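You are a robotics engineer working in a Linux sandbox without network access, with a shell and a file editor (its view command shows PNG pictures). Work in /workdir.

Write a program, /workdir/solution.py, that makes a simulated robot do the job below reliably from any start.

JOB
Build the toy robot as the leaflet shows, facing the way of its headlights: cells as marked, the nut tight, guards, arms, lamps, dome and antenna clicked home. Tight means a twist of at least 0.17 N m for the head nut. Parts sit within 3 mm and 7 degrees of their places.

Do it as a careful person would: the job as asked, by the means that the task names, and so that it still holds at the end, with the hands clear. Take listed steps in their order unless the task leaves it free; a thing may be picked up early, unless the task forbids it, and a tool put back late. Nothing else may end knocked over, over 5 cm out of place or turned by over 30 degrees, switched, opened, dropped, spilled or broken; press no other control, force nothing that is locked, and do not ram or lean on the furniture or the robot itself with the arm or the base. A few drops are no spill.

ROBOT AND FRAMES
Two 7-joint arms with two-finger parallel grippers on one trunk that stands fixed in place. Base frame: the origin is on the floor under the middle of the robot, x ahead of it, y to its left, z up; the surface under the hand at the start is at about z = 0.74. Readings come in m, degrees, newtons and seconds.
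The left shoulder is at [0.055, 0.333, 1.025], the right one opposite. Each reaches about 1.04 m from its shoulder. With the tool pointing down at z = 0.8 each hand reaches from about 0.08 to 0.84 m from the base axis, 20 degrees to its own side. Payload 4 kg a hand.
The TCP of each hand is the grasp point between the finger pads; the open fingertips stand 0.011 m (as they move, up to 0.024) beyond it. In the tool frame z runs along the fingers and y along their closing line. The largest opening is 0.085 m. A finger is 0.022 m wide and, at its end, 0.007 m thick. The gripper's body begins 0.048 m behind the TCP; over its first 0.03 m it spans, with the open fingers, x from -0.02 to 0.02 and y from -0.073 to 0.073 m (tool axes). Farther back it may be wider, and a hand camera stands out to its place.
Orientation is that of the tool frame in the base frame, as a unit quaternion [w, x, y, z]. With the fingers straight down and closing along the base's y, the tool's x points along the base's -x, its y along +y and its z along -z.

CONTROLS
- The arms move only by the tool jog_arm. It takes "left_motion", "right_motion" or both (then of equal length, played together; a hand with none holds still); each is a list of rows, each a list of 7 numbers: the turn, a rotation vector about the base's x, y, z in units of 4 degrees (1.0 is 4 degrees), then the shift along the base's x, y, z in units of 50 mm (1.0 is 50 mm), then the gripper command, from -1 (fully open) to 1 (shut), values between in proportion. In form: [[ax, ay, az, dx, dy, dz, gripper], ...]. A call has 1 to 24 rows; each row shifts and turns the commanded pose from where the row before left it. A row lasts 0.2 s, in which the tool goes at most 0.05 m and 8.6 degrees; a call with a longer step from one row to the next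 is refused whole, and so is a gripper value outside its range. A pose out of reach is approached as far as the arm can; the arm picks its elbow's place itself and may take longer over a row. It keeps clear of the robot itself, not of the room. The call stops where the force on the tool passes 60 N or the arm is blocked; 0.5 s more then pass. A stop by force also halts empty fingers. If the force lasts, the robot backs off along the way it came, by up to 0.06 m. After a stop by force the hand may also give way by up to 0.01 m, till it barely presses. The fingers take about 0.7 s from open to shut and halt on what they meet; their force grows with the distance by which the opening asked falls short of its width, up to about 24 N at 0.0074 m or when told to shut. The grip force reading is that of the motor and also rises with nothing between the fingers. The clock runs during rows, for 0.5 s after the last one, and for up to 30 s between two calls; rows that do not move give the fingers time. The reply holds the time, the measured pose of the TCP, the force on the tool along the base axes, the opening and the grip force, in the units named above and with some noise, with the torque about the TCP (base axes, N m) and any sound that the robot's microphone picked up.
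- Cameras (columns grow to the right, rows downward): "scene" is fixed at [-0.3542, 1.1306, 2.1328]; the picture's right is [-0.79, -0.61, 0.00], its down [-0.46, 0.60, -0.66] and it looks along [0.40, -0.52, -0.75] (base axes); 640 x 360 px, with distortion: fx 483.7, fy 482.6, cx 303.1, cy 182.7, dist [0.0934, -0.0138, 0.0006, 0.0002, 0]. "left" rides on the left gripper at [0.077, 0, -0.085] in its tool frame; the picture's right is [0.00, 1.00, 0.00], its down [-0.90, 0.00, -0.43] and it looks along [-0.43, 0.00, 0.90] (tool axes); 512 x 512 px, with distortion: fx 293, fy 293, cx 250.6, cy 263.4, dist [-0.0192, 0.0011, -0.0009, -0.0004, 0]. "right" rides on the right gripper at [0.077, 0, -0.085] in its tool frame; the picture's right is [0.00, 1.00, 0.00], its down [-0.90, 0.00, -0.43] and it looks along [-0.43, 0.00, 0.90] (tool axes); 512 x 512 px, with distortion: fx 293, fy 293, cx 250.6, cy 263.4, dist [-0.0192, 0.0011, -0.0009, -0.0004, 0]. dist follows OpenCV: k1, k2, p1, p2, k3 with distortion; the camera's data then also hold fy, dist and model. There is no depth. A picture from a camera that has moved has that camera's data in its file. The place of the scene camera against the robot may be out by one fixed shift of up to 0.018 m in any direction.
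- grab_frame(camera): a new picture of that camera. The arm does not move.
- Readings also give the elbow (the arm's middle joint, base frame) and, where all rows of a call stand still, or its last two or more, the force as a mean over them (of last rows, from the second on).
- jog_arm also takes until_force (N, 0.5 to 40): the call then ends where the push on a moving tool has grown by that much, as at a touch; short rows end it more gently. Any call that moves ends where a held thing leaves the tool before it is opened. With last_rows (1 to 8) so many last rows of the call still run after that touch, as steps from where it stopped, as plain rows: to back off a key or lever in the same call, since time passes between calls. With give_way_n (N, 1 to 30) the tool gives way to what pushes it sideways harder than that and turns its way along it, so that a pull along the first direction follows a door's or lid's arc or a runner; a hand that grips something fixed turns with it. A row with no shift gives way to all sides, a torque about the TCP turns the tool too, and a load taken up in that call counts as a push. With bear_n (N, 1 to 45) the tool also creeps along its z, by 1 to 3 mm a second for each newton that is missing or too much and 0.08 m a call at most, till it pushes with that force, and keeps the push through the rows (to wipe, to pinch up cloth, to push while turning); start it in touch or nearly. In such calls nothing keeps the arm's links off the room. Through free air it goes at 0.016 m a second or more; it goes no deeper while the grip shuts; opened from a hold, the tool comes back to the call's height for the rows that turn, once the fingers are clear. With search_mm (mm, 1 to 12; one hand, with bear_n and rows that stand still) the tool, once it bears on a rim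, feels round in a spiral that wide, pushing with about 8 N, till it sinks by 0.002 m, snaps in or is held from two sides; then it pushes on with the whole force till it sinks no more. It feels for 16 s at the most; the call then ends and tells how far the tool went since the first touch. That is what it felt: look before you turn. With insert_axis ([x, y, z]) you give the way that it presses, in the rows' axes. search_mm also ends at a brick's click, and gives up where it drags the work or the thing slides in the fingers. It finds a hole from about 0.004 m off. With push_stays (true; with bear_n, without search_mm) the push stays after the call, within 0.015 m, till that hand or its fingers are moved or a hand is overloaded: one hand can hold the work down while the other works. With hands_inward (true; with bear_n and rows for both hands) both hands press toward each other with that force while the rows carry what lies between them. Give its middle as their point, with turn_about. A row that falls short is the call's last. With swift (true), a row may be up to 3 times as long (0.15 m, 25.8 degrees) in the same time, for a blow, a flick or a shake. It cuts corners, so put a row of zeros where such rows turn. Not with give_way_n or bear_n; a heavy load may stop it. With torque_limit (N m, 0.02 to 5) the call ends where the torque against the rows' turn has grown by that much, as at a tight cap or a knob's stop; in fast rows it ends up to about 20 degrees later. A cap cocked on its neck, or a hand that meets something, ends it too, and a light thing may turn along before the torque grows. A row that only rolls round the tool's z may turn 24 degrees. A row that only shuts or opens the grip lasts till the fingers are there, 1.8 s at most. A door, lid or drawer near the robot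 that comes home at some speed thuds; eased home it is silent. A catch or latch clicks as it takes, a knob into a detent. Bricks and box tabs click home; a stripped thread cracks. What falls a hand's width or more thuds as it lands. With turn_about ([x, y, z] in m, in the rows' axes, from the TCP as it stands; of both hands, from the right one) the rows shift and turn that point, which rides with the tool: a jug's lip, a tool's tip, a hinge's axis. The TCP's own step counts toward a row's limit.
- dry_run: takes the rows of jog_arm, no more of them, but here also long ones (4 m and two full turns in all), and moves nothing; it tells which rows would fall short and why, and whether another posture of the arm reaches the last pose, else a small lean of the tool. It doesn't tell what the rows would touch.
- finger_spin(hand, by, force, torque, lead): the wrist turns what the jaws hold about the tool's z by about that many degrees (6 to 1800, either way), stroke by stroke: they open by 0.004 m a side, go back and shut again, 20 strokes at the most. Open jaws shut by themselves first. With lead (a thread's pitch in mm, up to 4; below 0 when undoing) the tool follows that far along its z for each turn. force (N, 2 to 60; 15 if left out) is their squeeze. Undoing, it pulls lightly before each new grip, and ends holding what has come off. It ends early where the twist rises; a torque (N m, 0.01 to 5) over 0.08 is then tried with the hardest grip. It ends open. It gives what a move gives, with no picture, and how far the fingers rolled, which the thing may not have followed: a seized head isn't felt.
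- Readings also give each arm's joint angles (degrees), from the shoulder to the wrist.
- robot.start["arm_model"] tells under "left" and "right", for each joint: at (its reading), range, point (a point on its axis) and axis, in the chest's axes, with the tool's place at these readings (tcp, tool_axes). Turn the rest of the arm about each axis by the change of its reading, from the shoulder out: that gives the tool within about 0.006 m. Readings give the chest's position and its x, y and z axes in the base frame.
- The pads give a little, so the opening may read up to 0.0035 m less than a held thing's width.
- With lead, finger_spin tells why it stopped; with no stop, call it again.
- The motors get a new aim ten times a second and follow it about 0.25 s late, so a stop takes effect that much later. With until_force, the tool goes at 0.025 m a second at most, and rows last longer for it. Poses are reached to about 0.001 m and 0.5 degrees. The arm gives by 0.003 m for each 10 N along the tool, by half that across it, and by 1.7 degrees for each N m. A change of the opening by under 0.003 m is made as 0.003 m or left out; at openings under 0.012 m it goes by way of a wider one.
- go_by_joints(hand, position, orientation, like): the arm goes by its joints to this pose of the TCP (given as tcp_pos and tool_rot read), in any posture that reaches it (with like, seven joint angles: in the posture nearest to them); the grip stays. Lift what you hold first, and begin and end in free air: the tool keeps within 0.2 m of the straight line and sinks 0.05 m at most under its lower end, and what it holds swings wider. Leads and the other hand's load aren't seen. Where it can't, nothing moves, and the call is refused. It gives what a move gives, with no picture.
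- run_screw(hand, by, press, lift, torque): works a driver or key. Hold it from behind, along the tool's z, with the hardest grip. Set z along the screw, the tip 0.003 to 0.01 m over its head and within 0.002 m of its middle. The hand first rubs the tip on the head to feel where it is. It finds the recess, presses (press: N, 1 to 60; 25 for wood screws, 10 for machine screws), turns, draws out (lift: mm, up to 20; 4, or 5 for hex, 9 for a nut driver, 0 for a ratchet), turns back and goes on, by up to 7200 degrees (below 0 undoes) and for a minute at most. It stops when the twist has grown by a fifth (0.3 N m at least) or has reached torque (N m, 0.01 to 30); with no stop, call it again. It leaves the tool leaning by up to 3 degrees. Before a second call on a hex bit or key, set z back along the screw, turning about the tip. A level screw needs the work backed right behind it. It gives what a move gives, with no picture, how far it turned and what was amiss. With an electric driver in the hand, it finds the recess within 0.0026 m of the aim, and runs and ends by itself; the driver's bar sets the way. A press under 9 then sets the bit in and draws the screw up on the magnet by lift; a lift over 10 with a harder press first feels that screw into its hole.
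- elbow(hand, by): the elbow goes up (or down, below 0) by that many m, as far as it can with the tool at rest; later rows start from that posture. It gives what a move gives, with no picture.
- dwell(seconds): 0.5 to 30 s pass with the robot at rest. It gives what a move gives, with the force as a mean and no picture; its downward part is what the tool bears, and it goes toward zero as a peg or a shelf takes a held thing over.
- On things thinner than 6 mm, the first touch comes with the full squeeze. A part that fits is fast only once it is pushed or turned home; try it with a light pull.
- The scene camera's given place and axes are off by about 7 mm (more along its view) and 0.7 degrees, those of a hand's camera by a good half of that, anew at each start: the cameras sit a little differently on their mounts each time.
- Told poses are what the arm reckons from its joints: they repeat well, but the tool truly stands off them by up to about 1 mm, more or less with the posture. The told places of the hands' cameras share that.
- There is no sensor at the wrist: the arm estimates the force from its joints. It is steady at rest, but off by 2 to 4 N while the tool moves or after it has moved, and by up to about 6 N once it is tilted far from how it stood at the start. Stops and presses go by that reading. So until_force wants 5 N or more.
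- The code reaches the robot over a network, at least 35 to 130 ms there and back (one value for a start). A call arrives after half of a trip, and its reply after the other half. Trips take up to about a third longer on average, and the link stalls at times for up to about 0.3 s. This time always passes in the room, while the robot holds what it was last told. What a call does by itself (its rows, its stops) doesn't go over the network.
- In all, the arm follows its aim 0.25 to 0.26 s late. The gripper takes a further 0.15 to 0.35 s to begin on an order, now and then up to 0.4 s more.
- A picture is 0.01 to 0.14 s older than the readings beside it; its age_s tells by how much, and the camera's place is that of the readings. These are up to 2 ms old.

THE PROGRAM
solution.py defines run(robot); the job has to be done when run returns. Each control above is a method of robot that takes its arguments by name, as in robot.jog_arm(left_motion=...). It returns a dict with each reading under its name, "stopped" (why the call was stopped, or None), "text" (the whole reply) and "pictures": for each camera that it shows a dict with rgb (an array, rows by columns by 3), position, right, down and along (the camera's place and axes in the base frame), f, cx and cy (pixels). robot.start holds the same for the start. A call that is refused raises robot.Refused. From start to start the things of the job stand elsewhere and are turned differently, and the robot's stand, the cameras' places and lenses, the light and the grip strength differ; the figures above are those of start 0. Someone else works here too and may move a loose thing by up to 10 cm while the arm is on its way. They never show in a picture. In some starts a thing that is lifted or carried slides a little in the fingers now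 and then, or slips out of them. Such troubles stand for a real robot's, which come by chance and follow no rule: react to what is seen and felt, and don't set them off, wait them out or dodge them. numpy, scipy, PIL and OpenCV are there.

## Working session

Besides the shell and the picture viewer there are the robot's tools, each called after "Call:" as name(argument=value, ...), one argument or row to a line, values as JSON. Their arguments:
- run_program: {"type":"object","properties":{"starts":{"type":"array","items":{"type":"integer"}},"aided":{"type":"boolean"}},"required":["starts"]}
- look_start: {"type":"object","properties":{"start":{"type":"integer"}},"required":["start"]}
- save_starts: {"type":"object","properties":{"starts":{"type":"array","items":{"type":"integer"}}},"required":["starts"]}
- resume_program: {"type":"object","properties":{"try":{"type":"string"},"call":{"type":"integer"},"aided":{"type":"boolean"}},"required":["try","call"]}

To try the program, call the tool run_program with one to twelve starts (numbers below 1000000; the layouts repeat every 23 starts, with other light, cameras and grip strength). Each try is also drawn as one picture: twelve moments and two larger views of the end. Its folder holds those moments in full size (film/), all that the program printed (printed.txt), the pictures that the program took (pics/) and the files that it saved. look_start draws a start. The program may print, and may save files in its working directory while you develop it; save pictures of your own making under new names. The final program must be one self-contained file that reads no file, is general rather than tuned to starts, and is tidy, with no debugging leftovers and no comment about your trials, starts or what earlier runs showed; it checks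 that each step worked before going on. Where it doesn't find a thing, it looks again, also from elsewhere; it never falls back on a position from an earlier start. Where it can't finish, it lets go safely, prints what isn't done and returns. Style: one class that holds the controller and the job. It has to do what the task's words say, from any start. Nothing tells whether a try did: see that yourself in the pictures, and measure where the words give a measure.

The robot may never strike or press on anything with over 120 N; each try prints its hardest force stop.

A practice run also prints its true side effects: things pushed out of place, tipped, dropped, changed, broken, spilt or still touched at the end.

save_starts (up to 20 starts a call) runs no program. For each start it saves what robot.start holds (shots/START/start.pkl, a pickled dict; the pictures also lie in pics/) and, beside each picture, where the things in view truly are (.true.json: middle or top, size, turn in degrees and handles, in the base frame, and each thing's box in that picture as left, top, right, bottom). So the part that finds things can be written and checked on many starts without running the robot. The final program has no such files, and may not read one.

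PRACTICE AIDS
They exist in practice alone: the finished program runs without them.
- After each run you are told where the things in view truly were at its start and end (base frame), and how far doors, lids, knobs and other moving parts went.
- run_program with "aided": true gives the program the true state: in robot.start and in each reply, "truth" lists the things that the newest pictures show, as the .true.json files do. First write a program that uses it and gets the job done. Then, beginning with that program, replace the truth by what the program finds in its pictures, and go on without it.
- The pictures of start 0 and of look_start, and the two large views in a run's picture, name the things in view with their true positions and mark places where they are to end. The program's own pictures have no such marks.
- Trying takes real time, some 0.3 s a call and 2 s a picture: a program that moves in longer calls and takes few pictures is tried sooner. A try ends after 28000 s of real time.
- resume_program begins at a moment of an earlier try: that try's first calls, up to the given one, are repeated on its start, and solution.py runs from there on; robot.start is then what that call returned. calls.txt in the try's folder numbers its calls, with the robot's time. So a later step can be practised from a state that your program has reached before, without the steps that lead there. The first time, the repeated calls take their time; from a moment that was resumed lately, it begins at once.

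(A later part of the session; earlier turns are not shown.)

Call:
run_program(
  starts=[208,211,212,213,214,217,219,221,222,223,225,228],
)

```text
start 208: the program ran to its end; ended at 1713 s after 967 calls; force stops 0; side effects: none; picture: runs/024_start208/film.png
truly, at the start (base frame, m): robot drive base middle [0.518, 0.04, 0.857], turned -90.0 degrees; round cell middle [0.366, 0.453, 0.761], turned -173.0 degrees; round cell middle [0.34, 0.282, 0.761], turned 167.0 degrees; battery cover middle [0.466, 0.37, 0.765], turned 47.0 degrees; waist ring middle [0.439, 0.461, 0.757], turned 0.0 degrees; robot torso middle [0.58, 0.204, 0.782], turned 89.0 degrees; chest panel middle [0.373, 0.2, 0.775], turned -90.0 degrees; robot backpack middle [0.564, -0.141, 0.773], turned -14.0 degrees; neck ring middle [0.464, 0.266, 0.754], turned -48.0 degrees; robot head middle [0.584, 0.462, 0.77], turned 64.0 degrees; robot claw middle [0.397, -0.043, 0.754], turned -150.0 degrees; robot claw middle [0.319, -0.253, 0.746], turned -180.0 degrees; track guard middle [0.538, -0.09, 0.754], turned -90.0 degrees; track guard middle [0.468, -0.386, 0.754], turned -175.0 degrees; head nut middle [0.349, 0.117, 0.757], turned -11.0 degrees; robot arm middle [0.633, -0.237, 0.751], turned 1.0 degrees
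truly, at the end (base frame, m): robot drive base middle [0.518, 0.04, 0.857], turned -90.0 degrees; battery cover middle [0.518, 0.041, 0.805], turned 90.0 degrees; waist ring middle [0.518, 0.04, 0.831], turned 146.0 degrees; robot torso middle [0.518, 0.041, 0.874], turned -90.0 degrees; chest panel middle [0.492, 0.04, 0.879], turned -90.0 degrees; robot backpack middle [0.556, 0.041, 0.877], turned -90.0 degrees; neck ring middle [0.518, 0.04, 0.914], turned -21.0 degrees; robot head middle [0.518, 0.04, 0.942], turned -91.0 degrees; robot claw middle [0.44, -0.011, 0.9], turned -90.0 degrees; robot claw middle [0.44, 0.092, 0.9], turned -90.0 degrees; track guard middle [0.518, 0.097, 0.795], turned 90.0 degrees; track guard middle [0.518, -0.017, 0.795], turned -90.0 degrees; robot arm middle [0.488, 0.093, 0.896], turned -90.0 degrees; red ear lamp middle [0.519, 0.077, 0.954], turned 131.0 degrees; robot arm middle [0.487, -0.011, 0.896], turned -90.0 degrees; head dome middle [0.518, 0.04, 0.975], turned -57.0 degrees
red lamp: no hand can fit the red lamp as it lies
LEFT []
t=1713 cpu=231

start 211: the program ran to its end; ended at 1617 s after 901 calls; force stops 0; side effects: none; picture: runs/024_start211/film.png
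truly, at the start (base frame, m): robot drive base middle [0.492, 0.079, 0.857], turned 141.0 degrees; round cell middle [0.302, 0.614, 0.753], turned 44.0 degrees; round cell middle [0.326, 0.365, 0.761], turned -90.0 degrees; battery cover middle [0.435, 0.418, 0.765], turned 76.0 degrees; waist ring middle [0.403, 0.33, 0.757], turned -90.0 degrees; robot torso middle [0.534, 0.297, 0.782], turned 161.0 degrees; chest panel middle [0.323, 0.25, 0.775], turned -90.0 degrees; robot backpack middle [0.316, -0.292, 0.773], turned -27.0 degrees; neck ring middle [0.299, 0.008, 0.754], turned 112.0 degrees; robot head middle [0.513, 0.44, 0.77], turned -90.0 degrees; robot claw middle [0.352, -0.024, 0.754], turned -4.0 degrees; robot claw middle [0.352, -0.084, 0.754], turned -76.0 degrees; track guard middle [0.337, -0.215, 0.754], turned -79.0 degrees; track guard middle [0.485, -0.352, 0.753], turned 57.0 degrees; head nut middle [0.328, 0.13, 0.757], turned 22.0 degrees; robot arm middle [0.578, -0.122, 0.757], turned -22.0 degrees
truly, at the end (base frame, m): robot drive base middle [0.492, 0.081, 0.857], turned 142.0 degrees; battery cover middle [0.492, 0.081, 0.805], turned -38.0 degrees; robot torso middle [0.492, 0.08, 0.874], turned 142.0 degrees; chest panel middle [0.507, 0.1, 0.879], turned 141.0 degrees; robot backpack middle [0.468, 0.051, 0.877], turned 142.0 degrees; robot head middle [0.492, 0.081, 0.942], turned 141.0 degrees; robot claw middle [0.499, 0.174, 0.9], turned 142.0 degrees; robot claw middle [0.581, 0.109, 0.9], turned 142.0 degrees; track guard middle [0.447, 0.116, 0.795], turned -38.0 degrees; track guard middle [0.537, 0.045, 0.795], turned 142.0 degrees; robot arm middle [0.552, 0.072, 0.896], turned 142.0 degrees; red ear lamp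 middle [0.521, 0.058, 0.954], turned -63.0 degrees; robot arm middle [0.47, 0.137, 0.896], turned 142.0 degrees; green ear lamp middle [0.464, 0.103, 0.954], turned -17.0 degrees; head dome middle [0.492, 0.081, 0.975], turned -113.0 degrees; robot antenna middle [0.465, 0.046, 0.936], turned -12.0 degrees
LEFT []
t=1617 cpu=176

start 212: the program ran to its end; ended at 1562 s after 890 calls; force stops 0; side effects: none; picture: runs/024_start212/film.png
truly, at the start (base frame, m): robot drive base middle [0.418, 0.04, 0.857], turned -90.0 degrees; round cell middle [0.526, 0.36, 0.759], turned -179.0 degrees; round cell middle [0.45, 0.332, 0.761], turned -155.0 degrees; battery cover middle [0.359, 0.469, 0.765], turned -149.0 degrees; waist ring middle [0.242, 0.46, 0.757], turned -136.0 degrees; robot torso middle [0.424, 0.238, 0.782], turned 24.0 degrees; chest panel middle [0.273, 0.2, 0.775], turned -90.0 degrees; robot backpack middle [0.343, -0.239, 0.773], turned 160.0 degrees; neck ring middle [0.538, -0.015, 0.746], turned 35.0 degrees; robot head middle [0.463, 0.487, 0.767], turned -95.0 degrees; robot claw middle [0.233, -0.161, 0.752], turned 11.0 degrees; robot claw middle [0.24, -0.242, 0.754], turned 108.0 degrees; track guard middle [0.331, -0.083, 0.754], turned 122.0 degrees; track guard middle [0.377, -0.35, 0.754], turned -172.0 degrees; head nut middle [0.222, 0.311, 0.749], turned -82.0 degrees; robot arm middle [0.531, -0.154, 0.755], turned -3.0 degrees
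truly, at the end (base frame, m): robot drive base middle [0.418, 0.04, 0.857], turned -90.0 degrees; battery cover middle [0.418, 0.04, 0.805], turned -90.0 degrees; robot torso middle [0.418, 0.04, 0.874], turned -90.0 degrees; chest panel middle [0.393, 0.04, 0.879], turned -90.0 degrees; robot backpack middle [0.456, 0.04, 0.877], turned -90.0 degrees; neck ring middle [0.418, 0.04, 0.914], turned 28.0 degrees; robot head middle [0.418, 0.04, 0.942], turned -90.0 degrees; robot claw middle [0.34, 0.092, 0.9], turned -90.0 degrees; robot claw middle [0.341, -0.012, 0.9], turned -90.0 degrees; track guard middle [0.418, -0.017, 0.795], turned -90.0 degrees; track guard middle [0.418, 0.097, 0.795], turned -90.0 degrees; head nut middle [0.418, 0.04, 0.967], turned -114.0 degrees; robot arm middle [0.388, -0.012, 0.896], turned -90.0 degrees; red ear lamp middle [0.418, 0.076, 0.954], turned 99.0 degrees; robot arm middle [0.388, 0.092, 0.896], turned -90.0 degrees; white plug middle [0.384, 0.761, 0.746], turned 1.0 degrees
LEFT []
t=1562 cpu=166

start 213: the program ran to its end; ended at 1558 s after 868 calls; force stops 0; side effects: none; picture: runs/024_start213/film.png
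truly, at the start (base frame, m): robot drive base middle [0.418, 0.14, 0.857], turned -90.0 degrees; round cell middle [0.421, 0.466, 0.761], turned 173.0 degrees; round cell middle [0.308, 0.108, 0.761], turned 54.0 degrees; battery cover middle [0.441, 0.548, 0.765], turned 72.0 degrees; waist ring middle [0.334, 0.429, 0.757], turned -133.0 degrees; robot torso middle [0.453, 0.33, 0.782], turned -90.0 degrees; chest panel middle [0.273, 0.3, 0.775], turned -90.0 degrees; robot backpack middle [0.322, -0.327, 0.754], turned -8.0 degrees; neck ring middle [0.243, 0.17, 0.754], turned -132.0 degrees; robot head middle [0.538, 0.407, 0.766], turned 83.0 degrees; robot claw middle [0.272, -0.004, 0.754], turned 172.0 degrees; robot claw middle [0.293, -0.107, 0.754], turned -160.0 degrees; track guard middle [0.401, 0.012, 0.754], turned 103.0 degrees; track guard middle [0.438, -0.05, 0.754], turned -90.0 degrees; head nut middle [0.537, 0.248, 0.749], turned 115.0 degrees; robot arm middle [0.42, -0.086, 0.759], turned -90.0 degrees
truly, at the end (base frame, m): robot drive base middle [0.418, 0.14, 0.857], turned -90.0 degrees; battery cover middle [0.418, 0.14, 0.805], turned -90.0 degrees; robot torso middle [0.418, 0.14, 0.874], turned -91.0 degrees; chest panel middle [0.393, 0.14, 0.879], turned -91.0 degrees; robot backpack middle [0.456, 0.139, 0.877], turned -91.0 degrees; robot head middle [0.418, 0.14, 0.942], turned -90.0 degrees; robot claw middle [0.341, 0.193, 0.9], turned -92.0 degrees; robot claw middle [0.339, 0.088, 0.9], turned -92.0 degrees; track guard middle [0.418, 0.083, 0.795], turned -90.0 degrees; track guard middle [0.418, 0.197, 0.795], turned 90.0 degrees; robot arm middle [0.388, 0.192, 0.896], turned -91.0 degrees; red ear lamp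 middle [0.418, 0.176, 0.954], turned 105.0 degrees; robot arm middle [0.387, 0.088, 0.896], turned -91.0 degrees; head dome middle [0.418, 0.14, 0.975], turned 1.0 degrees; robot antenna middle [0.462, 0.139, 0.936], turned -165.0 degrees
green lamp: the right hand found no way
LEFT []
t=1558 cpu=244

start 214: the program ran to its end; ended at 1707 s after 904 calls; force stops 0; side effects: none; picture: runs/024_start214/film.png
truly, at the start (base frame, m): robot drive base middle [0.581, 0.024, 0.857], turned 76.0 degrees; round cell middle [0.487, 0.561, 0.753], turned 158.0 degrees; round cell middle [0.475, 0.211, 0.761], turned 75.0 degrees; battery cover middle [0.513, 0.39, 0.765], turned -90.0 degrees; waist ring middle [0.586, 0.342, 0.757], turned 3.0 degrees; robot torso middle [0.637, 0.237, 0.782], turned -153.0 degrees; chest panel middle [0.423, 0.2, 0.775], turned -90.0 degrees; robot backpack middle [0.656, -0.429, 0.758], turned 64.0 degrees; neck ring middle [0.446, 0.126, 0.754], turned -126.0 degrees; robot head middle [0.613, 0.454, 0.77], turned 127.0 degrees; robot claw middle [0.413, -0.058, 0.754], turned 155.0 degrees; robot claw middle [0.482, -0.278, 0.754], turned 68.0 degrees; track guard middle [0.686, -0.012, 0.746], turned 0.0 degrees; track guard middle [0.396, -0.349, 0.754], turned 179.0 degrees; head nut middle [0.44, 0.067, 0.757], turned -104.0 degrees; robot arm middle [0.407, -0.13, 0.759], turned -95.0 degrees
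truly, at the end (base frame, m): robot drive base middle [0.581, 0.024, 0.857], turned 76.0 degrees; battery cover middle [0.581, 0.024, 0.805], turned -104.0 degrees; robot torso middle [0.582, 0.024, 0.874], turned 76.0 degrees; robot backpack middle [0.545, 0.033, 0.877], turned 76.0 degrees; robot head middle [0.581, 0.024, 0.942], turned 76.0 degrees; robot claw middle [0.67, 0.056, 0.9], turned 77.0 degrees; robot claw middle [0.645, -0.045, 0.9], turned 76.0 degrees; track guard middle [0.567, -0.031, 0.795], turned 76.0 degrees; track guard middle [0.596, 0.079, 0.795], turned 76.0 degrees; robot arm middle [0.624, 0.067, 0.896], turned 76.0 degrees; robot arm middle [0.599, -0.034, 0.896], turned 76.0 degrees; green ear lamp middle [0.59, 0.059, 0.954], turned 84.0 degrees; head dome middle [0.581, 0.024, 0.975], turned 1.0 degrees; robot antenna middle [0.539, 0.035, 0.936], turned 103.0 degrees; white plug middle [0.534, 0.761, 0.746], turned 1.0 degrees; red plug middle [0.596, 0.761, 0.746], turned 1.0 degrees
LEFT []
t=1707 cpu=200

start 217: the program ran to its end; ended at 1387 s after 725 calls; force stops 0; side effects: none; picture: runs/024_start217/film.png
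truly, at the start (base frame, m): robot drive base middle [0.463, 0.03, 0.857], turned -72.0 degrees; round cell middle [0.344, 0.532, 0.753], turned -21.0 degrees; round cell middle [0.596, 0.202, 0.753], turned -98.0 degrees; battery cover middle [0.342, 0.25, 0.765], turned 119.0 degrees; waist ring middle [0.433, 0.228, 0.757], turned -10.0 degrees; robot torso middle [0.487, 0.356, 0.782], turned -26.0 degrees; chest panel middle [0.273, 0.2, 0.775], turned -90.0 degrees; robot backpack middle [0.359, -0.388, 0.773], turned 47.0 degrees; robot head middle [0.443, 0.491, 0.767], turned -78.0 degrees; robot claw middle [0.247, -0.15, 0.754], turned -118.0 degrees; robot claw middle [0.336, -0.237, 0.754], turned -46.0 degrees; track guard middle [0.421, -0.149, 0.754], turned -170.0 degrees; track guard middle [0.261, 0.021, 0.754], turned -115.0 degrees; head nut middle [0.217, 0.131, 0.752], turned 88.0 degrees; robot arm middle [0.52, -0.17, 0.758], turned 103.0 degrees; red ear lamp middle [0.284, -0.2, 0.755], turned -31.0 degrees
truly, at the end (base frame, m): robot drive base middle [0.463, 0.03, 0.857], turned -72.0 degrees; battery cover middle [0.463, 0.03, 0.805], turned 108.0 degrees; waist ring middle [0.463, 0.03, 0.831], turned -160.0 degrees; robot torso middle [0.463, 0.03, 0.874], turned -73.0 degrees; chest panel middle [0.439, 0.022, 0.879], turned -73.0 degrees; robot head middle [0.463, 0.03, 0.942], turned -73.0 degrees; robot claw middle [0.404, -0.044, 0.9], turned -72.0 degrees; robot claw middle [0.373, 0.056, 0.9], turned -74.0 degrees; track guard middle [0.445, 0.084, 0.795], turned -72.0 degrees; track guard middle [0.481, -0.024, 0.795], turned 108.0 degrees; head nut middle [0.463, 0.03, 0.967], turned 41.0 degrees; robot arm middle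 [0.418, 0.07, 0.896], turned -73.0 degrees; red ear lamp middle [0.284, -0.2, 0.755], turned -31.0 degrees; robot arm middle [0.449, -0.029, 0.896], turned -72.0 degrees; green ear lamp middle [0.253, -0.313, 0.755], turned -81.0 degrees; head dome middle [0.513, -0.341, 0.765], turned -96.0 degrees
green lamp: the left hand found no way
green lamp: the left hand found no way
green lamp: the left hand found no way
green lamp: the left hand found no way
green lamp: the left hand found no way
green lamp: the left hand found no way
green lamp: the left hand found no way
green lamp: the left hand found no way
green lamp: the left hand found no way
green lamp: the left hand found no way
green lamp: the left hand found no way
green lamp: the left hand found no way
LEFT ['green lamp', 'red lamp', 'dome', 'antenna']
t=1387 cpu=170

start 219: the program ran to its end; ended at 1552 s after 841 calls; force stops 0; side effects: none; picture: runs/024_start219/film.png
truly, at the start (base frame, m): robot drive base middle [0.416, 0.02, 0.857], turned -89.0 degrees; round cell middle [0.276, 0.416, 0.761], turned -17.0 degrees; round cell middle [0.235, 0.313, 0.761], turned 168.0 degrees; battery cover middle [0.358, 0.369, 0.765], turned -89.0 degrees; robot torso middle [0.45, 0.21, 0.782], turned -89.0 degrees; chest panel middle [0.27, 0.178, 0.775], turned -89.0 degrees; robot backpack middle [0.253, -0.373, 0.773], turned -119.0 degrees; neck ring middle [0.323, 0.199, 0.754], turned -66.0 degrees; robot head middle [0.47, 0.407, 0.77], turned -138.0 degrees; robot claw middle [0.452, -0.25, 0.754], turned 119.0 degrees; robot claw middle [0.528, -0.323, 0.751], turned -178.0 degrees; track guard middle [0.313, -0.121, 0.754], turned 42.0 degrees; track guard middle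 [0.525, 0.021, 0.752], turned -168.0 degrees; head nut middle [0.377, 0.154, 0.757], turned -62.0 degrees; robot arm middle [0.383, -0.267, 0.759], turned 163.0 degrees; red ear lamp middle [0.321, -0.246, 0.755], turned 168.0 degrees
truly, at the end (base frame, m): robot drive base middle [0.417, 0.019, 0.857], turned -90.0 degrees; battery cover middle [0.417, 0.02, 0.805], turned 90.0 degrees; robot torso middle [0.417, 0.019, 0.874], turned -89.0 degrees; robot backpack middle [0.455, 0.02, 0.877], turned -89.0 degrees; robot head middle [0.417, 0.019, 0.942], turned -90.0 degrees; robot claw middle [0.34, -0.033, 0.9], turned -90.0 degrees; robot claw middle [0.339, 0.071, 0.9], turned -89.0 degrees; track guard middle [0.416, 0.076, 0.795], turned 90.0 degrees; track guard middle [0.417, -0.038, 0.795], turned -90.0 degrees; robot arm middle [0.387, -0.033, 0.896], turned -90.0 degrees; red ear lamp middle [0.416, 0.056, 0.954], turned 66.0 degrees; robot arm middle [0.386, 0.071, 0.896], turned -89.0 degrees; green ear lamp middle [0.417, -0.017, 0.954], turned -100.0 degrees; head dome middle [0.417, 0.019, 0.975], turned -177.0 degrees; white plug middle [0.384, 0.761, 0.746], turned 1.0 degrees; red plug middle [0.446, 0.761, 0.746], turned 1.0 degrees
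right guard: the fingers missed the guard
right guard: the guard lies otherwise than planned
right guard: the guard lies otherwise than planned
LEFT []
t=1552 cpu=189

start 221: the program ran to its end; ended at 1881 s after 1138 calls; force stops 0; side effects: none; picture: runs/024_start221/film.png
truly, at the start (base frame, m): robot drive base middle [0.458, 0.191, 0.857], turned 175.0 degrees; round cell middle [0.28, 0.586, 0.76], turned -82.0 degrees; round cell middle [0.253, 0.426, 0.761], turned 55.0 degrees; battery cover middle [0.386, 0.52, 0.765], turned 67.0 degrees; waist ring middle [0.373, 0.308, 0.757], turned -178.0 degrees; robot torso middle [0.49, 0.355, 0.782], turned -57.0 degrees; chest panel middle [0.284, 0.309, 0.775], turned -90.0 degrees; robot backpack middle [0.344, -0.191, 0.773], turned 176.0 degrees; neck ring middle [0.32, 0.109, 0.754], turned -149.0 degrees; robot head middle [0.493, 0.529, 0.77], turned -174.0 degrees; robot claw middle [0.286, 0.013, 0.754], turned -29.0 degrees; robot claw middle [0.42, 0.08, 0.754], turned -103.0 degrees; track guard middle [0.271, -0.247, 0.754], turned 10.0 degrees; track guard middle [0.397, 0.013, 0.754], turned -100.0 degrees; head nut middle [0.23, 0.182, 0.752], turned 94.0 degrees; robot arm middle [0.449, -0.093, 0.759], turned 7.0 degrees
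truly, at the end (base frame, m): robot drive base middle [0.459, 0.191, 0.857], turned 175.0 degrees; battery cover middle [0.459, 0.191, 0.805], turned -5.0 degrees; waist ring middle [0.459, 0.192, 0.831], turned 134.0 degrees; robot torso middle [0.459, 0.191, 0.874], turned 175.0 degrees; robot backpack middle [0.456, 0.153, 0.877], turned 175.0 degrees; neck ring middle [0.459, 0.192, 0.914], turned -162.0 degrees; robot head middle [0.459, 0.191, 0.942], turned 175.0 degrees; robot claw middle [0.414, 0.273, 0.9], turned 175.0 degrees; robot claw middle [0.517, 0.264, 0.9], turned 175.0 degrees; track guard middle [0.516, 0.186, 0.795], turned -5.0 degrees; track guard middle [0.402, 0.196, 0.795], turned -5.0 degrees; robot arm middle [0.513, 0.217, 0.896], turned 175.0 degrees; red ear lamp middle [0.495, 0.188, 0.954], turned 1.0 degrees; robot arm middle [0.41, 0.226, 0.896], turned 175.0 degrees; green ear lamp middle [0.422, 0.195, 0.954], turned 166.0 degrees; head dome middle [0.459, 0.191, 0.975], turned 35.0 degrees
left cell: the left hand found no way
head: the head is not where it was
red lamp: the red lamp has shifted too far in the fingers
dome: the dome did not go in
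LEFT []
t=1880 cpu=172

start 222: the program ran to its end; ended at 1431 s after 807 calls; force stops 0; side effects: none; picture: runs/024_start222/film.png
truly, at the start (base frame, m): robot drive base middle [0.486, 0.023, 0.857], turned -86.0 degrees; round cell middle [0.452, 0.466, 0.761], turned -15.0 degrees; round cell middle [0.363, 0.288, 0.761], turned 129.0 degrees; battery cover middle [0.463, 0.39, 0.765], turned -90.0 degrees; waist ring middle [0.568, 0.266, 0.757], turned 1.0 degrees; robot torso middle [0.583, 0.174, 0.782], turned 156.0 degrees; chest panel middle [0.373, 0.2, 0.775], turned -90.0 degrees; robot backpack middle [0.352, -0.357, 0.773], turned -25.0 degrees; neck ring middle [0.438, 0.196, 0.754], turned -154.0 degrees; robot head middle [0.604, 0.374, 0.77], turned 138.0 degrees; robot claw middle [0.482, -0.214, 0.754], turned -61.0 degrees; robot claw middle [0.373, -0.19, 0.754], turned -164.0 degrees; track guard middle [0.538, -0.09, 0.754], turned -90.0 degrees; track guard middle [0.634, -0.072, 0.75], turned 177.0 degrees; head nut middle [0.327, -0.058, 0.751], turned -159.0 degrees; robot arm middle [0.582, -0.201, 0.759], turned 85.0 degrees
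truly, at the end (base frame, m): robot drive base middle [0.487, 0.023, 0.857], turned -87.0 degrees; battery cover middle [0.487, 0.023, 0.805], turned -87.0 degrees; robot torso middle [0.487, 0.023, 0.874], turned -86.0 degrees; robot backpack middle [0.525, 0.025, 0.877], turned -86.0 degrees; robot head middle [0.487, 0.023, 0.942], turned -87.0 degrees; robot claw middle [0.406, 0.07, 0.9], turned -86.0 degrees; robot claw middle [0.413, -0.034, 0.9], turned -85.0 degrees; track guard middle [0.49, -0.033, 0.795], turned 93.0 degrees; track guard middle [0.484, 0.08, 0.795], turned 94.0 degrees; robot arm middle [0.453, 0.073, 0.896], turned -86.0 degrees; red ear lamp middle [0.485, 0.06, 0.954], turned 92.0 degrees; robot arm middle [0.46, -0.031, 0.896], turned -86.0 degrees; green ear lamp middle [0.489, -0.013, 0.954], turned -114.0 degrees; head dome middle [0.487, 0.023, 0.975], turned -23.0 degrees
LEFT []
t=1431 cpu=143

start 223: the program ran to its end; ended at 1846 s after 1053 calls; force stops 0; side effects: none; picture: runs/024_start223/film.png
truly, at the start (base frame, m): robot drive base middle [0.443, 0.142, 0.857], turned 165.0 degrees; round cell middle [0.223, 0.572, 0.753], turned 89.0 degrees; round cell middle [0.261, 0.388, 0.761], turned 133.0 degrees; battery cover middle [0.306, 0.509, 0.765], turned -177.0 degrees; waist ring middle [0.232, 0.178, 0.755], turned -19.0 degrees; robot torso middle [0.456, 0.332, 0.782], turned -90.0 degrees; chest panel middle [0.276, 0.302, 0.775], turned -90.0 degrees; robot backpack middle [0.369, -0.208, 0.773], turned 90.0 degrees; neck ring middle [0.307, 0.58, 0.751], turned 179.0 degrees; robot head middle [0.44, 0.541, 0.77], turned 159.0 degrees; robot claw middle [0.223, 0.292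, 0.75], turned -107.0 degrees; robot claw middle [0.531, -0.159, 0.751], turned 16.0 degrees; track guard middle [0.352, 0.015, 0.754], turned -65.0 degrees; track guard middle [0.236, -0.085, 0.752], turned 2.0 degrees; head nut middle [0.545, 0.439, 0.752], turned 90.0 degrees; robot arm middle [0.52, -0.068, 0.759], turned 177.0 degrees
truly, at the end (base frame, m): robot drive base middle [0.444, 0.142, 0.857], turned 165.0 degrees; battery cover middle [0.444, 0.142, 0.805], turned 165.0 degrees; waist ring middle [0.444, 0.142, 0.831], turned -155.0 degrees; robot torso middle [0.444, 0.142, 0.874], turned 165.0 degrees; chest panel middle [0.451, 0.166, 0.879], turned 165.0 degrees; neck ring middle [0.444, 0.142, 0.914], turned 123.0 degrees; robot head middle [0.444, 0.142, 0.942], turned 164.0 degrees; robot claw middle [0.515, 0.204, 0.9], turned 164.0 degrees; robot claw middle [0.415, 0.231, 0.9], turned 165.0 degrees; track guard middle [0.389, 0.157, 0.795], turned -15.0 degrees; track guard middle [0.499, 0.127, 0.795], turned -15.0 degrees; robot arm middle [0.402, 0.185, 0.896], turned 165.0 degrees; red ear lamp middle [0.48, 0.132, 0.954], turned -122.0 degrees; robot arm middle [0.503, 0.158, 0.896], turned 165.0 degrees; green ear lamp middle [0.409, 0.152, 0.954], turned 90.0 degrees; head dome middle [0.444, 0.142, 0.975], turned -32.0 degrees
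right guard: the guard slipped out of the fingers
left cell: the left hand found no way
right claw: the claw has shifted too far in the fingers
red lamp: the red lamp has shifted too far in the fingers
LEFT []
t=1846 cpu=189

start 225: the program ran to its end; ended at 1563 s after 873 calls; force stops 0; side effects: none; picture: runs/024_start225/film.png
truly, at the start (base frame, m): robot drive base middle [0.418, -0.01, 0.857], turned -90.0 degrees; round cell middle [0.242, 0.321, 0.761], turned 151.0 degrees; round cell middle [0.566, 0.244, 0.753], turned -119.0 degrees; battery cover middle [0.358, 0.125, 0.765], turned 66.0 degrees; waist ring middle [0.528, 0.022, 0.755], turned 63.0 degrees; robot torso middle [0.489, 0.157, 0.782], turned -139.0 degrees; chest panel middle [0.273, 0.15, 0.775], turned -90.0 degrees; robot backpack middle [0.549, -0.418, 0.758], turned 44.0 degrees; neck ring middle [0.228, 0.156, 0.751], turned -152.0 degrees; robot head middle [0.52, 0.422, 0.769], turned -95.0 degrees; robot claw middle [0.462, -0.128, 0.754], turned 16.0 degrees; robot claw middle [0.373, -0.133, 0.754], turned 128.0 degrees; track guard middle [0.523, -0.086, 0.753], turned 6.0 degrees; track guard middle [0.274, -0.163, 0.754], turned 164.0 degrees; head nut middle [0.379, 0.21, 0.757], turned -12.0 degrees; robot arm middle [0.527, -0.295, 0.757], turned 58.0 degrees
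truly, at the end (base frame, m): robot drive base middle [0.418, -0.011, 0.857], turned -91.0 degrees; battery cover middle [0.418, -0.011, 0.805], turned -91.0 degrees; waist ring middle [0.418, -0.011, 0.831], turned 121.0 degrees; robot torso middle [0.418, -0.011, 0.874], turned -91.0 degrees; chest panel middle [0.393, -0.01, 0.879], turned -91.0 degrees; robot backpack middle [0.456, -0.012, 0.877], turned -91.0 degrees; robot head middle [0.418, -0.011, 0.942], turned -91.0 degrees; robot claw middle [0.341, 0.042, 0.9], turned -91.0 degrees; robot claw middle [0.339, -0.062, 0.9], turned -91.0 degrees; track guard middle [0.419, 0.046, 0.795], turned -91.0 degrees; track guard middle [0.417, -0.068, 0.795], turned 89.0 degrees; robot arm middle [0.388, 0.042, 0.896], turned -91.0 degrees; red ear lamp middle [0.419, 0.026, 0.954], turned 81.0 degrees; robot arm middle [0.387, -0.062, 0.896], turned -91.0 degrees; green ear lamp middle [0.417, -0.047, 0.954], turned -80.0 degrees; head dome middle [0.418, -0.011, 0.975], turned 82.0 degrees
nut: the nut is not where it was
LEFT []
t=1563 cpu=170

start 228: the program ran to its end; ended at 1462 s after 818 calls; force stops 0; side effects: none; picture: runs/024_start228/film.png
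truly, at the start (base frame, m): robot drive base middle [0.561, -0.044, 0.857], turned 88.0 degrees; round cell middle [0.582, 0.364, 0.761], turned 87.0 degrees; round cell middle [0.423, 0.116, 0.761], turned 66.0 degrees; battery cover middle [0.448, 0.271, 0.765], turned -144.0 degrees; waist ring middle [0.393, 0.414, 0.754], turned -10.0 degrees; robot torso middle [0.558, 0.159, 0.782], turned -90.0 degrees; chest panel middle [0.378, 0.128, 0.775], turned -90.0 degrees; robot backpack middle [0.469, -0.437, 0.773], turned 65.0 degrees; neck ring middle [0.326, 0.294, 0.75], turned -107.0 degrees; robot head middle [0.573, 0.26, 0.77], turned -1.0 degrees; robot claw middle [0.338, -0.212, 0.752], turned -103.0 degrees; robot claw middle [0.347, -0.139, 0.754], turned 3.0 degrees; track guard middle [0.479, -0.221, 0.754], turned 173.0 degrees; track guard middle [0.61, -0.233, 0.754], turned -103.0 degrees; head nut middle [0.368, -0.015, 0.757], turned 165.0 degrees; robot arm middle [0.426, -0.037, 0.759], turned -12.0 degrees
truly, at the end (base frame, m): robot drive base middle [0.562, -0.044, 0.857], turned 88.0 degrees; battery cover middle [0.562, -0.044, 0.805], turned -92.0 degrees; robot torso middle [0.562, -0.044, 0.874], turned 88.0 degrees; chest panel middle [0.587, -0.045, 0.879], turned 88.0 degrees; robot backpack middle [0.524, -0.042, 0.877], turned 88.0 degrees; neck ring middle [0.562, -0.044, 0.914], turned -17.0 degrees; robot head middle [0.562, -0.044, 0.942], turned 88.0 degrees; robot claw middle [0.638, -0.099, 0.9], turned 88.0 degrees; robot claw middle [0.642, 0.005, 0.9], turned 88.0 degrees; track guard middle [0.559, -0.101, 0.795], turned 87.0 degrees; track guard middle [0.564, 0.013, 0.795], turned 87.0 degrees; head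 nut middle [0.562, -0.044, 0.967], turned 149.0 degrees; robot arm middle [0.595, 0.007, 0.896], turned 88.0 degrees; robot arm middle [0.59, -0.097, 0.896], turned 88.0 degrees; green ear lamp middle [0.563, -0.008, 0.954], turned 98.0 degrees; head dome middle [0.562, -0.044, 0.975], turned -32.0 degrees
LEFT []
t=1462 cpu=140
```

```bash
cd /workdir/dev; grep -n "== right claw" -A70 ../runs/024_start217/log.txt | cut -c1-250; for s in 213 221 223; do echo; echo $s; grep -n -B6 -A3 "found no way" ../runs/024_start$s/log.txt | cut -c1-250; done; grep -c "TRAVEL FAILED" ../runs/024_*/log.txt; grep UNTANGLE ../runs/024_*/log.txt | head -20
```

```text
209:== right claw  #662 t=1262 cpu=140 mb=292
210-  take claw right cost 2.8 lean 9/9 open 29 at [ 0.35 -0.23  0.75] up 1->0 tip [-1.  0.  4.]
211-    v86 inspect [-0.6 -0.2 -0.1 | 0.6 0.4 -0.0] m=1.02 lead 8.7 15.6 plain 
212-  taken w=17.9/18.0
213-    v87 held [-1.1 0.4 -0.9 | -1.3 -2.1 -1.0] m=0.85 n=120
214-    v87 toy [0.9 -0.1 0.6 | -0.1 0.1 -0.1] m=0.92 parent [-0.0 0.0 0.0 | 0.1 0.3 0.1] m=0.90
215-    v88 held [-0.4 0.1 0.5 | -0.5 -0.2 -0.3] m=0.85 n=119
216-    v88 toy [0.1 -0.2 -0.0 | 0.0 0.0 -0.0] m=0.91 parent [0.1 0.0 0.0 | -0.1 -0.2 0.0] m=0.90
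217-  lowered to 0.6 peck [0. 0. 0.] F [ 2.3 -3.6  5.7]
218-    v89 toy [0.1 0.3 0.0 | 0.0 -0.0 -0.0] m=0.90 parent [0.1 -0.1 -0.2 | -0.1 -0.1 0.1] m=0.89
219-  v89 CHECK right claw home=True fast=False [-0.1 0.0 -0.1 | 0.2 1.9 -1.7] m=0.97 lead 8.2 ev 1599
220-== green lamp  #699 t=1313 cpu=143 mb=292
221-  take green lamp left cost 7.2 lean 0/72 open 25 at [ 0.24 -0.32  0.76] up 90->18 tip [-3.  0. 16.]
222-    v90 inspect [-1.0 0.7 -0.0 | 0.0 -0.1 -0.1] m=1.16 lead 2.5 2.9 plain 
223-  taken w=14.8/14.4
224-  SET DOWN green lamp [0.41 0.2  0.76]
225-    TRAVEL FAILED left [0.41 0.22 0.81] [157.7 529.2 7.5 | -72.3 -49.2 -108.4] [ 71.4  63.5  -4.1  45.7   3.8  71.2 -83.4] [[-15.92  67.07   0.    87.73 -41.43  90.65 162.77]]
226-  !! SETBACK RuntimeError('the left hand found no way') ['fetch', 'set_down', 'set_down', 'reach']
227-== green lamp  #716 t=1348 cpu=151 mb=270
228-  SET DOWN green lamp [0.41 0.2  0.76]
229-    TRAVEL FAILED left [0.41 0.22 0.81] [157.7 529.2 7.5 | -72.3 -49.2 -108.4] [ 71.4  63.5  -4.1  45.7   3.8  71.2 -83.4] [[-15.92  67.07   0.    87.73 -41.43  90.65 162.77]]
230-  !! SETBACK RuntimeError('the left hand found no way') ['put_aside', 'set_down', 'set_down', 'reach']
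231-== green lamp  #716 t=1348 cpu=152 mb=300
232-  SET DOWN green lamp [0.41 0.2  0.76]
233-    TRAVEL FAILED left [0.41 0.22 0.81] [157.7 529.2 7.5 | -72.3 -49.2 -108.4] [ 71.4  63.5  -4.1  45.7   3.8  71.2 -83.4] [[-15.92  67.07   0.    87.73 -41.43  90.65 162.77]]
234-  !! SETBACK RuntimeError('the left hand found no way') ['put_aside', 'set_down', 'set_down', 'reach']
235-== green lamp  #716 t=1348 cpu=153 mb=300
236-  SET DOWN green lamp [0.41 0.2  0.76]
237-    TRAVEL FAILED left [0.41 0.22 0.81] [157.7 529.2 7.5 | -72.3 -49.2 -108.4] [ 71.4  63.5  -4.1  45.7   3.8  71.2 -83.4] [[-15.92  67.07   0.    87.73 -41.43  90.65 162.77]]
238-  !! SETBACK RuntimeError('the left hand found no way') ['put_aside', 'set_down', 'set_down', 'reach']
239-== green lamp  #716 t=1348 cpu=155 mb=300
240-  SET DOWN green lamp [0.41 0.2  0.76]
241-    TRAVEL FAILED left [0.41 0.22 0.81] [157.7 529.2 7.5 | -72.3 -49.2 -108.4] [ 71.4  63.5  -4.1  45.7   3.8  71.2 -83.4] [[-15.92  67.07   0.    87.73 -41.43  90.65 162.77]]
242-  !! SETBACK RuntimeError('the left hand found no way') ['put_aside', 'set_down', 'set_down', 'reach']
243-== green lamp  #716 t=1348 cpu=156 mb=300
244-  SET DOWN green lamp [0.41 0.2  0.76]
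245-    TRAVEL FAILED left [0.41 0.22 0.81] [157.7 529.2 7.5 | -72.3 -49.2 -108.4] [ 71.4  63.5  -4.1  45.7   3.8  71.2 -83.4] [[-15.92  67.07   0.    87.73 -41.43  90.65 162.77]]
246-  !! SETBACK RuntimeError('the left hand found no way') ['put_aside', 'set_down', 'set_down', 'reach']
247-== green lamp  #716 t=1348 cpu=157 mb=300
248-  SET DOWN green lamp [0.41 0.2  0.76]
249-    TRAVEL FAILED left [0.41 0.22 0.81] [157.7 529.2 7.5 | -72.3 -49.2 -108.4] [ 71.4  63.5  -4.1  45.7   3.8  71.2 -83.4] [[-15.92  67.07   0.    87.73 -41.43  90.65 162.77]]
250-  !! SETBACK RuntimeError('the left hand found no way') ['put_aside', 'set_down', 'set_down', 'reach']
251-== green lamp  #716 t=1348 cpu=159 mb=300
252-  SET DOWN green lamp [0.41 0.2  0.76]
253-    TRAVEL FAILED left [0.41 0.22 0.81] [157.7 529.2 7.5 | -72.3 -49.2 -108.4] [ 71.4  63.5  -4.1  45.7   3.8  71.2 -83.4] [[-15.92  67.07   0.    87.73 -41.43  90.65 162.77]]
254-  !! SETBACK RuntimeError('the left hand found no way') ['put_aside', 'set_down', 'set_down', 'reach']
255-== green lamp  #716 t=1348 cpu=160 mb=300
256-  SET DOWN green lamp [0.41 0.2  0.76]
257-    TRAVEL FAILED left [0.41 0.22 0.81] [157.7 529.2 7.5 | -72.3 -49.2 -108.4] [ 71.4  63.5  -4.1  45.7   3.8  71.2 -83.4] [[-15.92  67.07   0.    87.73 -41.43  90.65 162.77]]
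258-  !! SETBACK RuntimeError('the left hand found no way') ['put_aside', 'set_down', 'set_down', 'reach']
259-== green lamp  #716 t=1348 cpu=162 mb=300
260-  SET DOWN green lamp [0.41 0.2  0.76]
261-    TRAVEL FAILED left [0.41 0.22 0.81] [157.7 529.2 7.5 | -72.3 -49.2 -108.4] [ 71.4  63.5  -4.1  45.7   3.8  71.2 -83.4] [[-15.92  67.07   0.    87.73 -41.43  90.65 162.77]]
262-  !! SETBACK RuntimeError('the left hand found no way') ['put_aside', 'set_down', 'set_down', 'reach']
263-== green lamp  #716 t=1348 cpu=163 mb=300
264-  SET DOWN green lamp [0.41 0.2  0.76]
265-    TRAVEL FAILED left [0.41 0.22 0.81] [157.7 529.2 7.5 | -72.3 -49.2 -108.4] [ 71.4  63.5  -4.1  45.7   3.8  71.2 -83.4] [[-15.92  67.07   0.    87.73 -41.43  90.65 162.77]]
266-  !! SETBACK RuntimeError('the left hand found no way') ['put_aside', 'set_down', 'set_down', 'reach']
267-== green lamp  #716 t=1348 cpu=165 mb=300
268-  SET DOWN green lamp [0.41 0.2  0.76]
269-    TRAVEL FAILED left [0.41 0.22 0.81] [157.7 529.2 7.5 | -72.3 -49.2 -108.4] [ 71.4  63.5  -4.1  45.7   3.8  71.2 -83.4] [[-15.92  67.07   0.    87.73 -41.43  90.65 162.77]]
270-  !! SETBACK RuntimeError('the left hand found no way') ['put_aside', 'set_down', 'set_down', 'reach']
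271-  SET DOWN green lamp [0.41 0.2  0.76]
272-    TRAVEL FAILED left [0.41 0.22 0.81] [157.7 529.2 7.5 | -72.3 -49.2 -108.4] [ 71.4  63.5  -4.1  45.7   3.8  71.2 -83.4] [[-15.92  67.07   0.    87.73 -41.43  90.65 162.77]]
273-  SET DOWN green lamp [0.41 0.2  0.76]
274-    TRAVEL FAILED left [0.41 0.22 0.81] [157.7 529.2 7.5 | -72.3 -49.2 -108.4] [ 71.4  63.5  -4.1  45.7   3.8  71.2 -83.4] [[-15.92  67.07   0.    87.73 -41.43  90.65 162.77]]
275-      #717 t=1370 jog_arm {'until_force': 8} row 8 (left hand): touch F=[-0.5  0.1 -2.2] z=776.1 w=14.8 | 
276-== end t=1387

213
216-  lowered to 0.8 peck [0. 0. 0.] F [-1.3  4.1  6.4]
217-    v89 toy [0.1 -0.4 -0.1 | -0.1 -0.0 -0.0] m=0.97 parent [-0.0 0.0 -0.1 | 0.1 -0.0 0.0] m=0.89
218-  v89 CHECK right claw home=True fast=False [-0.2 0.1 0.4 | 0.2 1.0 -1.1] m=0.93 lead 5.6 ev 1421
219-== green lamp  #695 t=1284 cpu=218 mb=293
220-  take green lamp right cost 4.6 lean 9/81 open 25 at [0.3  0.04 0.76] up 90->0 tip [-3.  0. 14.]
221-    TRAVEL FAILED right [0.28 0.04 0.83] [-155.7 337.1 -259.2 | 12.8 1.4 -167.1] [23.2  9.7 22.9 88.4 -3.7 82.9 -0.1] [[ 63.41  30.15  -0.   113.31  13.4   31.56 117.89]]
222:  !! SETBACK RuntimeError('the right hand found no way') ['fetch', 'take', 'take', 'reach']
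223-== green lamp  #698 t=1290 cpu=219 mb=297
224-  take green lamp left cost 5.3 lean 18/54 open 25 at [0.3  0.04 0.76] up 90->18 tip [-2.  0.  7.]
225-    v90 inspect [0.8 0.0 0.0 | -0.0 0.1 -0.2] m=1.16 lead 0.6 3.4 plain 

221
41-  v24 CHECK right cell home=True fast=False [-0.3 -0.2 0.2 | -0.0 -0.1 0.1] m=1.08 lead 6.2 ev 2199
42-== left cell  #167 t=281 cpu=51 mb=231
43-  take cell left cost 5.7 lean 30/45 open 61 at [0.25 0.43 0.76] up 90->90 tip [-2.  4. -0.]
44-    v25 inspect [0.9 -0.8 2.1 | 0.2 -0.2 -0.1] m=1.14 lead 7.7 12.5 plain 
45-  taken w=48.5/50.0
46-    TRAVEL FAILED left [0.45 0.19 0.84] [186.7 -227.0 30.6 | -91.0 33.2 -121.9] [  10.3   33.9   14.2  128.5   14.9   43.3 -154.6] [[ 14.29  60.7    0.    62.75  -6.8  101.08  -8.24]]
47:  !! SETBACK RuntimeError('the left hand found no way') ['place', 'reach']
48-== left cell  #181 t=306 cpu=54 mb=232
49-  SET DOWN cell [ 0.35 -0.08  0.76]
50-    v26 held [-1.4 0.9 1.2 | 0.0 -0.8 0.2] m=1.13 n=177

223
48-  v26 CHECK right cell home=True fast=False [-0.2 0.3 0.2 | -0.0 -0.4 -0.3] m=1.08 lead 5.7 ev 2484
49-== left cell  #170 t=287 cpu=56 mb=239
50-  take cell left cost 6.4 lean 15/45 open 61 at [0.26 0.39 0.76] up 90->90 tip [ 0.  4. -0.]
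51-    v27 inspect [-0.2 0.1 -0.5 | 0.0 0.0 -0.2] m=1.13 lead 4.4 10.1 plain 
52-  taken w=48.4/50.0
53-    TRAVEL FAILED left [0.44 0.14 0.84] [171.0 -249.2 26.8 | 69.7 16.8 108.9] [-34.8  26.6 -14.2 133.8   1.8  34.3 157.1] [[ 22.42  62.07   0.    59.84  -5.18 102.82  -6.24]]
54:  !! SETBACK RuntimeError('the left hand found no way') ['place', 'reach']
55-== left cell  #182 t=309 cpu=59 mb=239
56-  SET DOWN cell [0.31 0.01 0.76]
57-    v28 held [-0.9 0.9 1.6 | 0.2 -0.5 0.2] m=1.12 n=178
../runs/024_start208/log.txt:0
../runs/024_start211/log.txt:0
../runs/024_start212/log.txt:0
../runs/024_start213/log.txt:1
../runs/024_start214/log.txt:0
../runs/024_start217/log.txt:14
../runs/024_start219/log.txt:0
../runs/024_start221/log.txt:1
../runs/024_start222/log.txt:0
../runs/024_start223/log.txt:1
../runs/024_start225/log.txt:0
../runs/024_start228/log.txt:0
../runs/024_start214/log.txt:    UNTANGLE right [ 68.7  59.2  14.  102.  -33.9 -48.6   1.5] [0.55 0.22 0.85]
../runs/024_start221/log.txt:    UNTANGLE right [ 49.1  63.6 -12.3  14.9  13.4 102.5 122.9] [0.5  0.19 0.97]
../runs/024_start225/log.txt:    UNTANGLE left [ -8.   40.   -6.4 129.3  38.3 -26.4  -6.4] [0.55 0.25 0.79]
```

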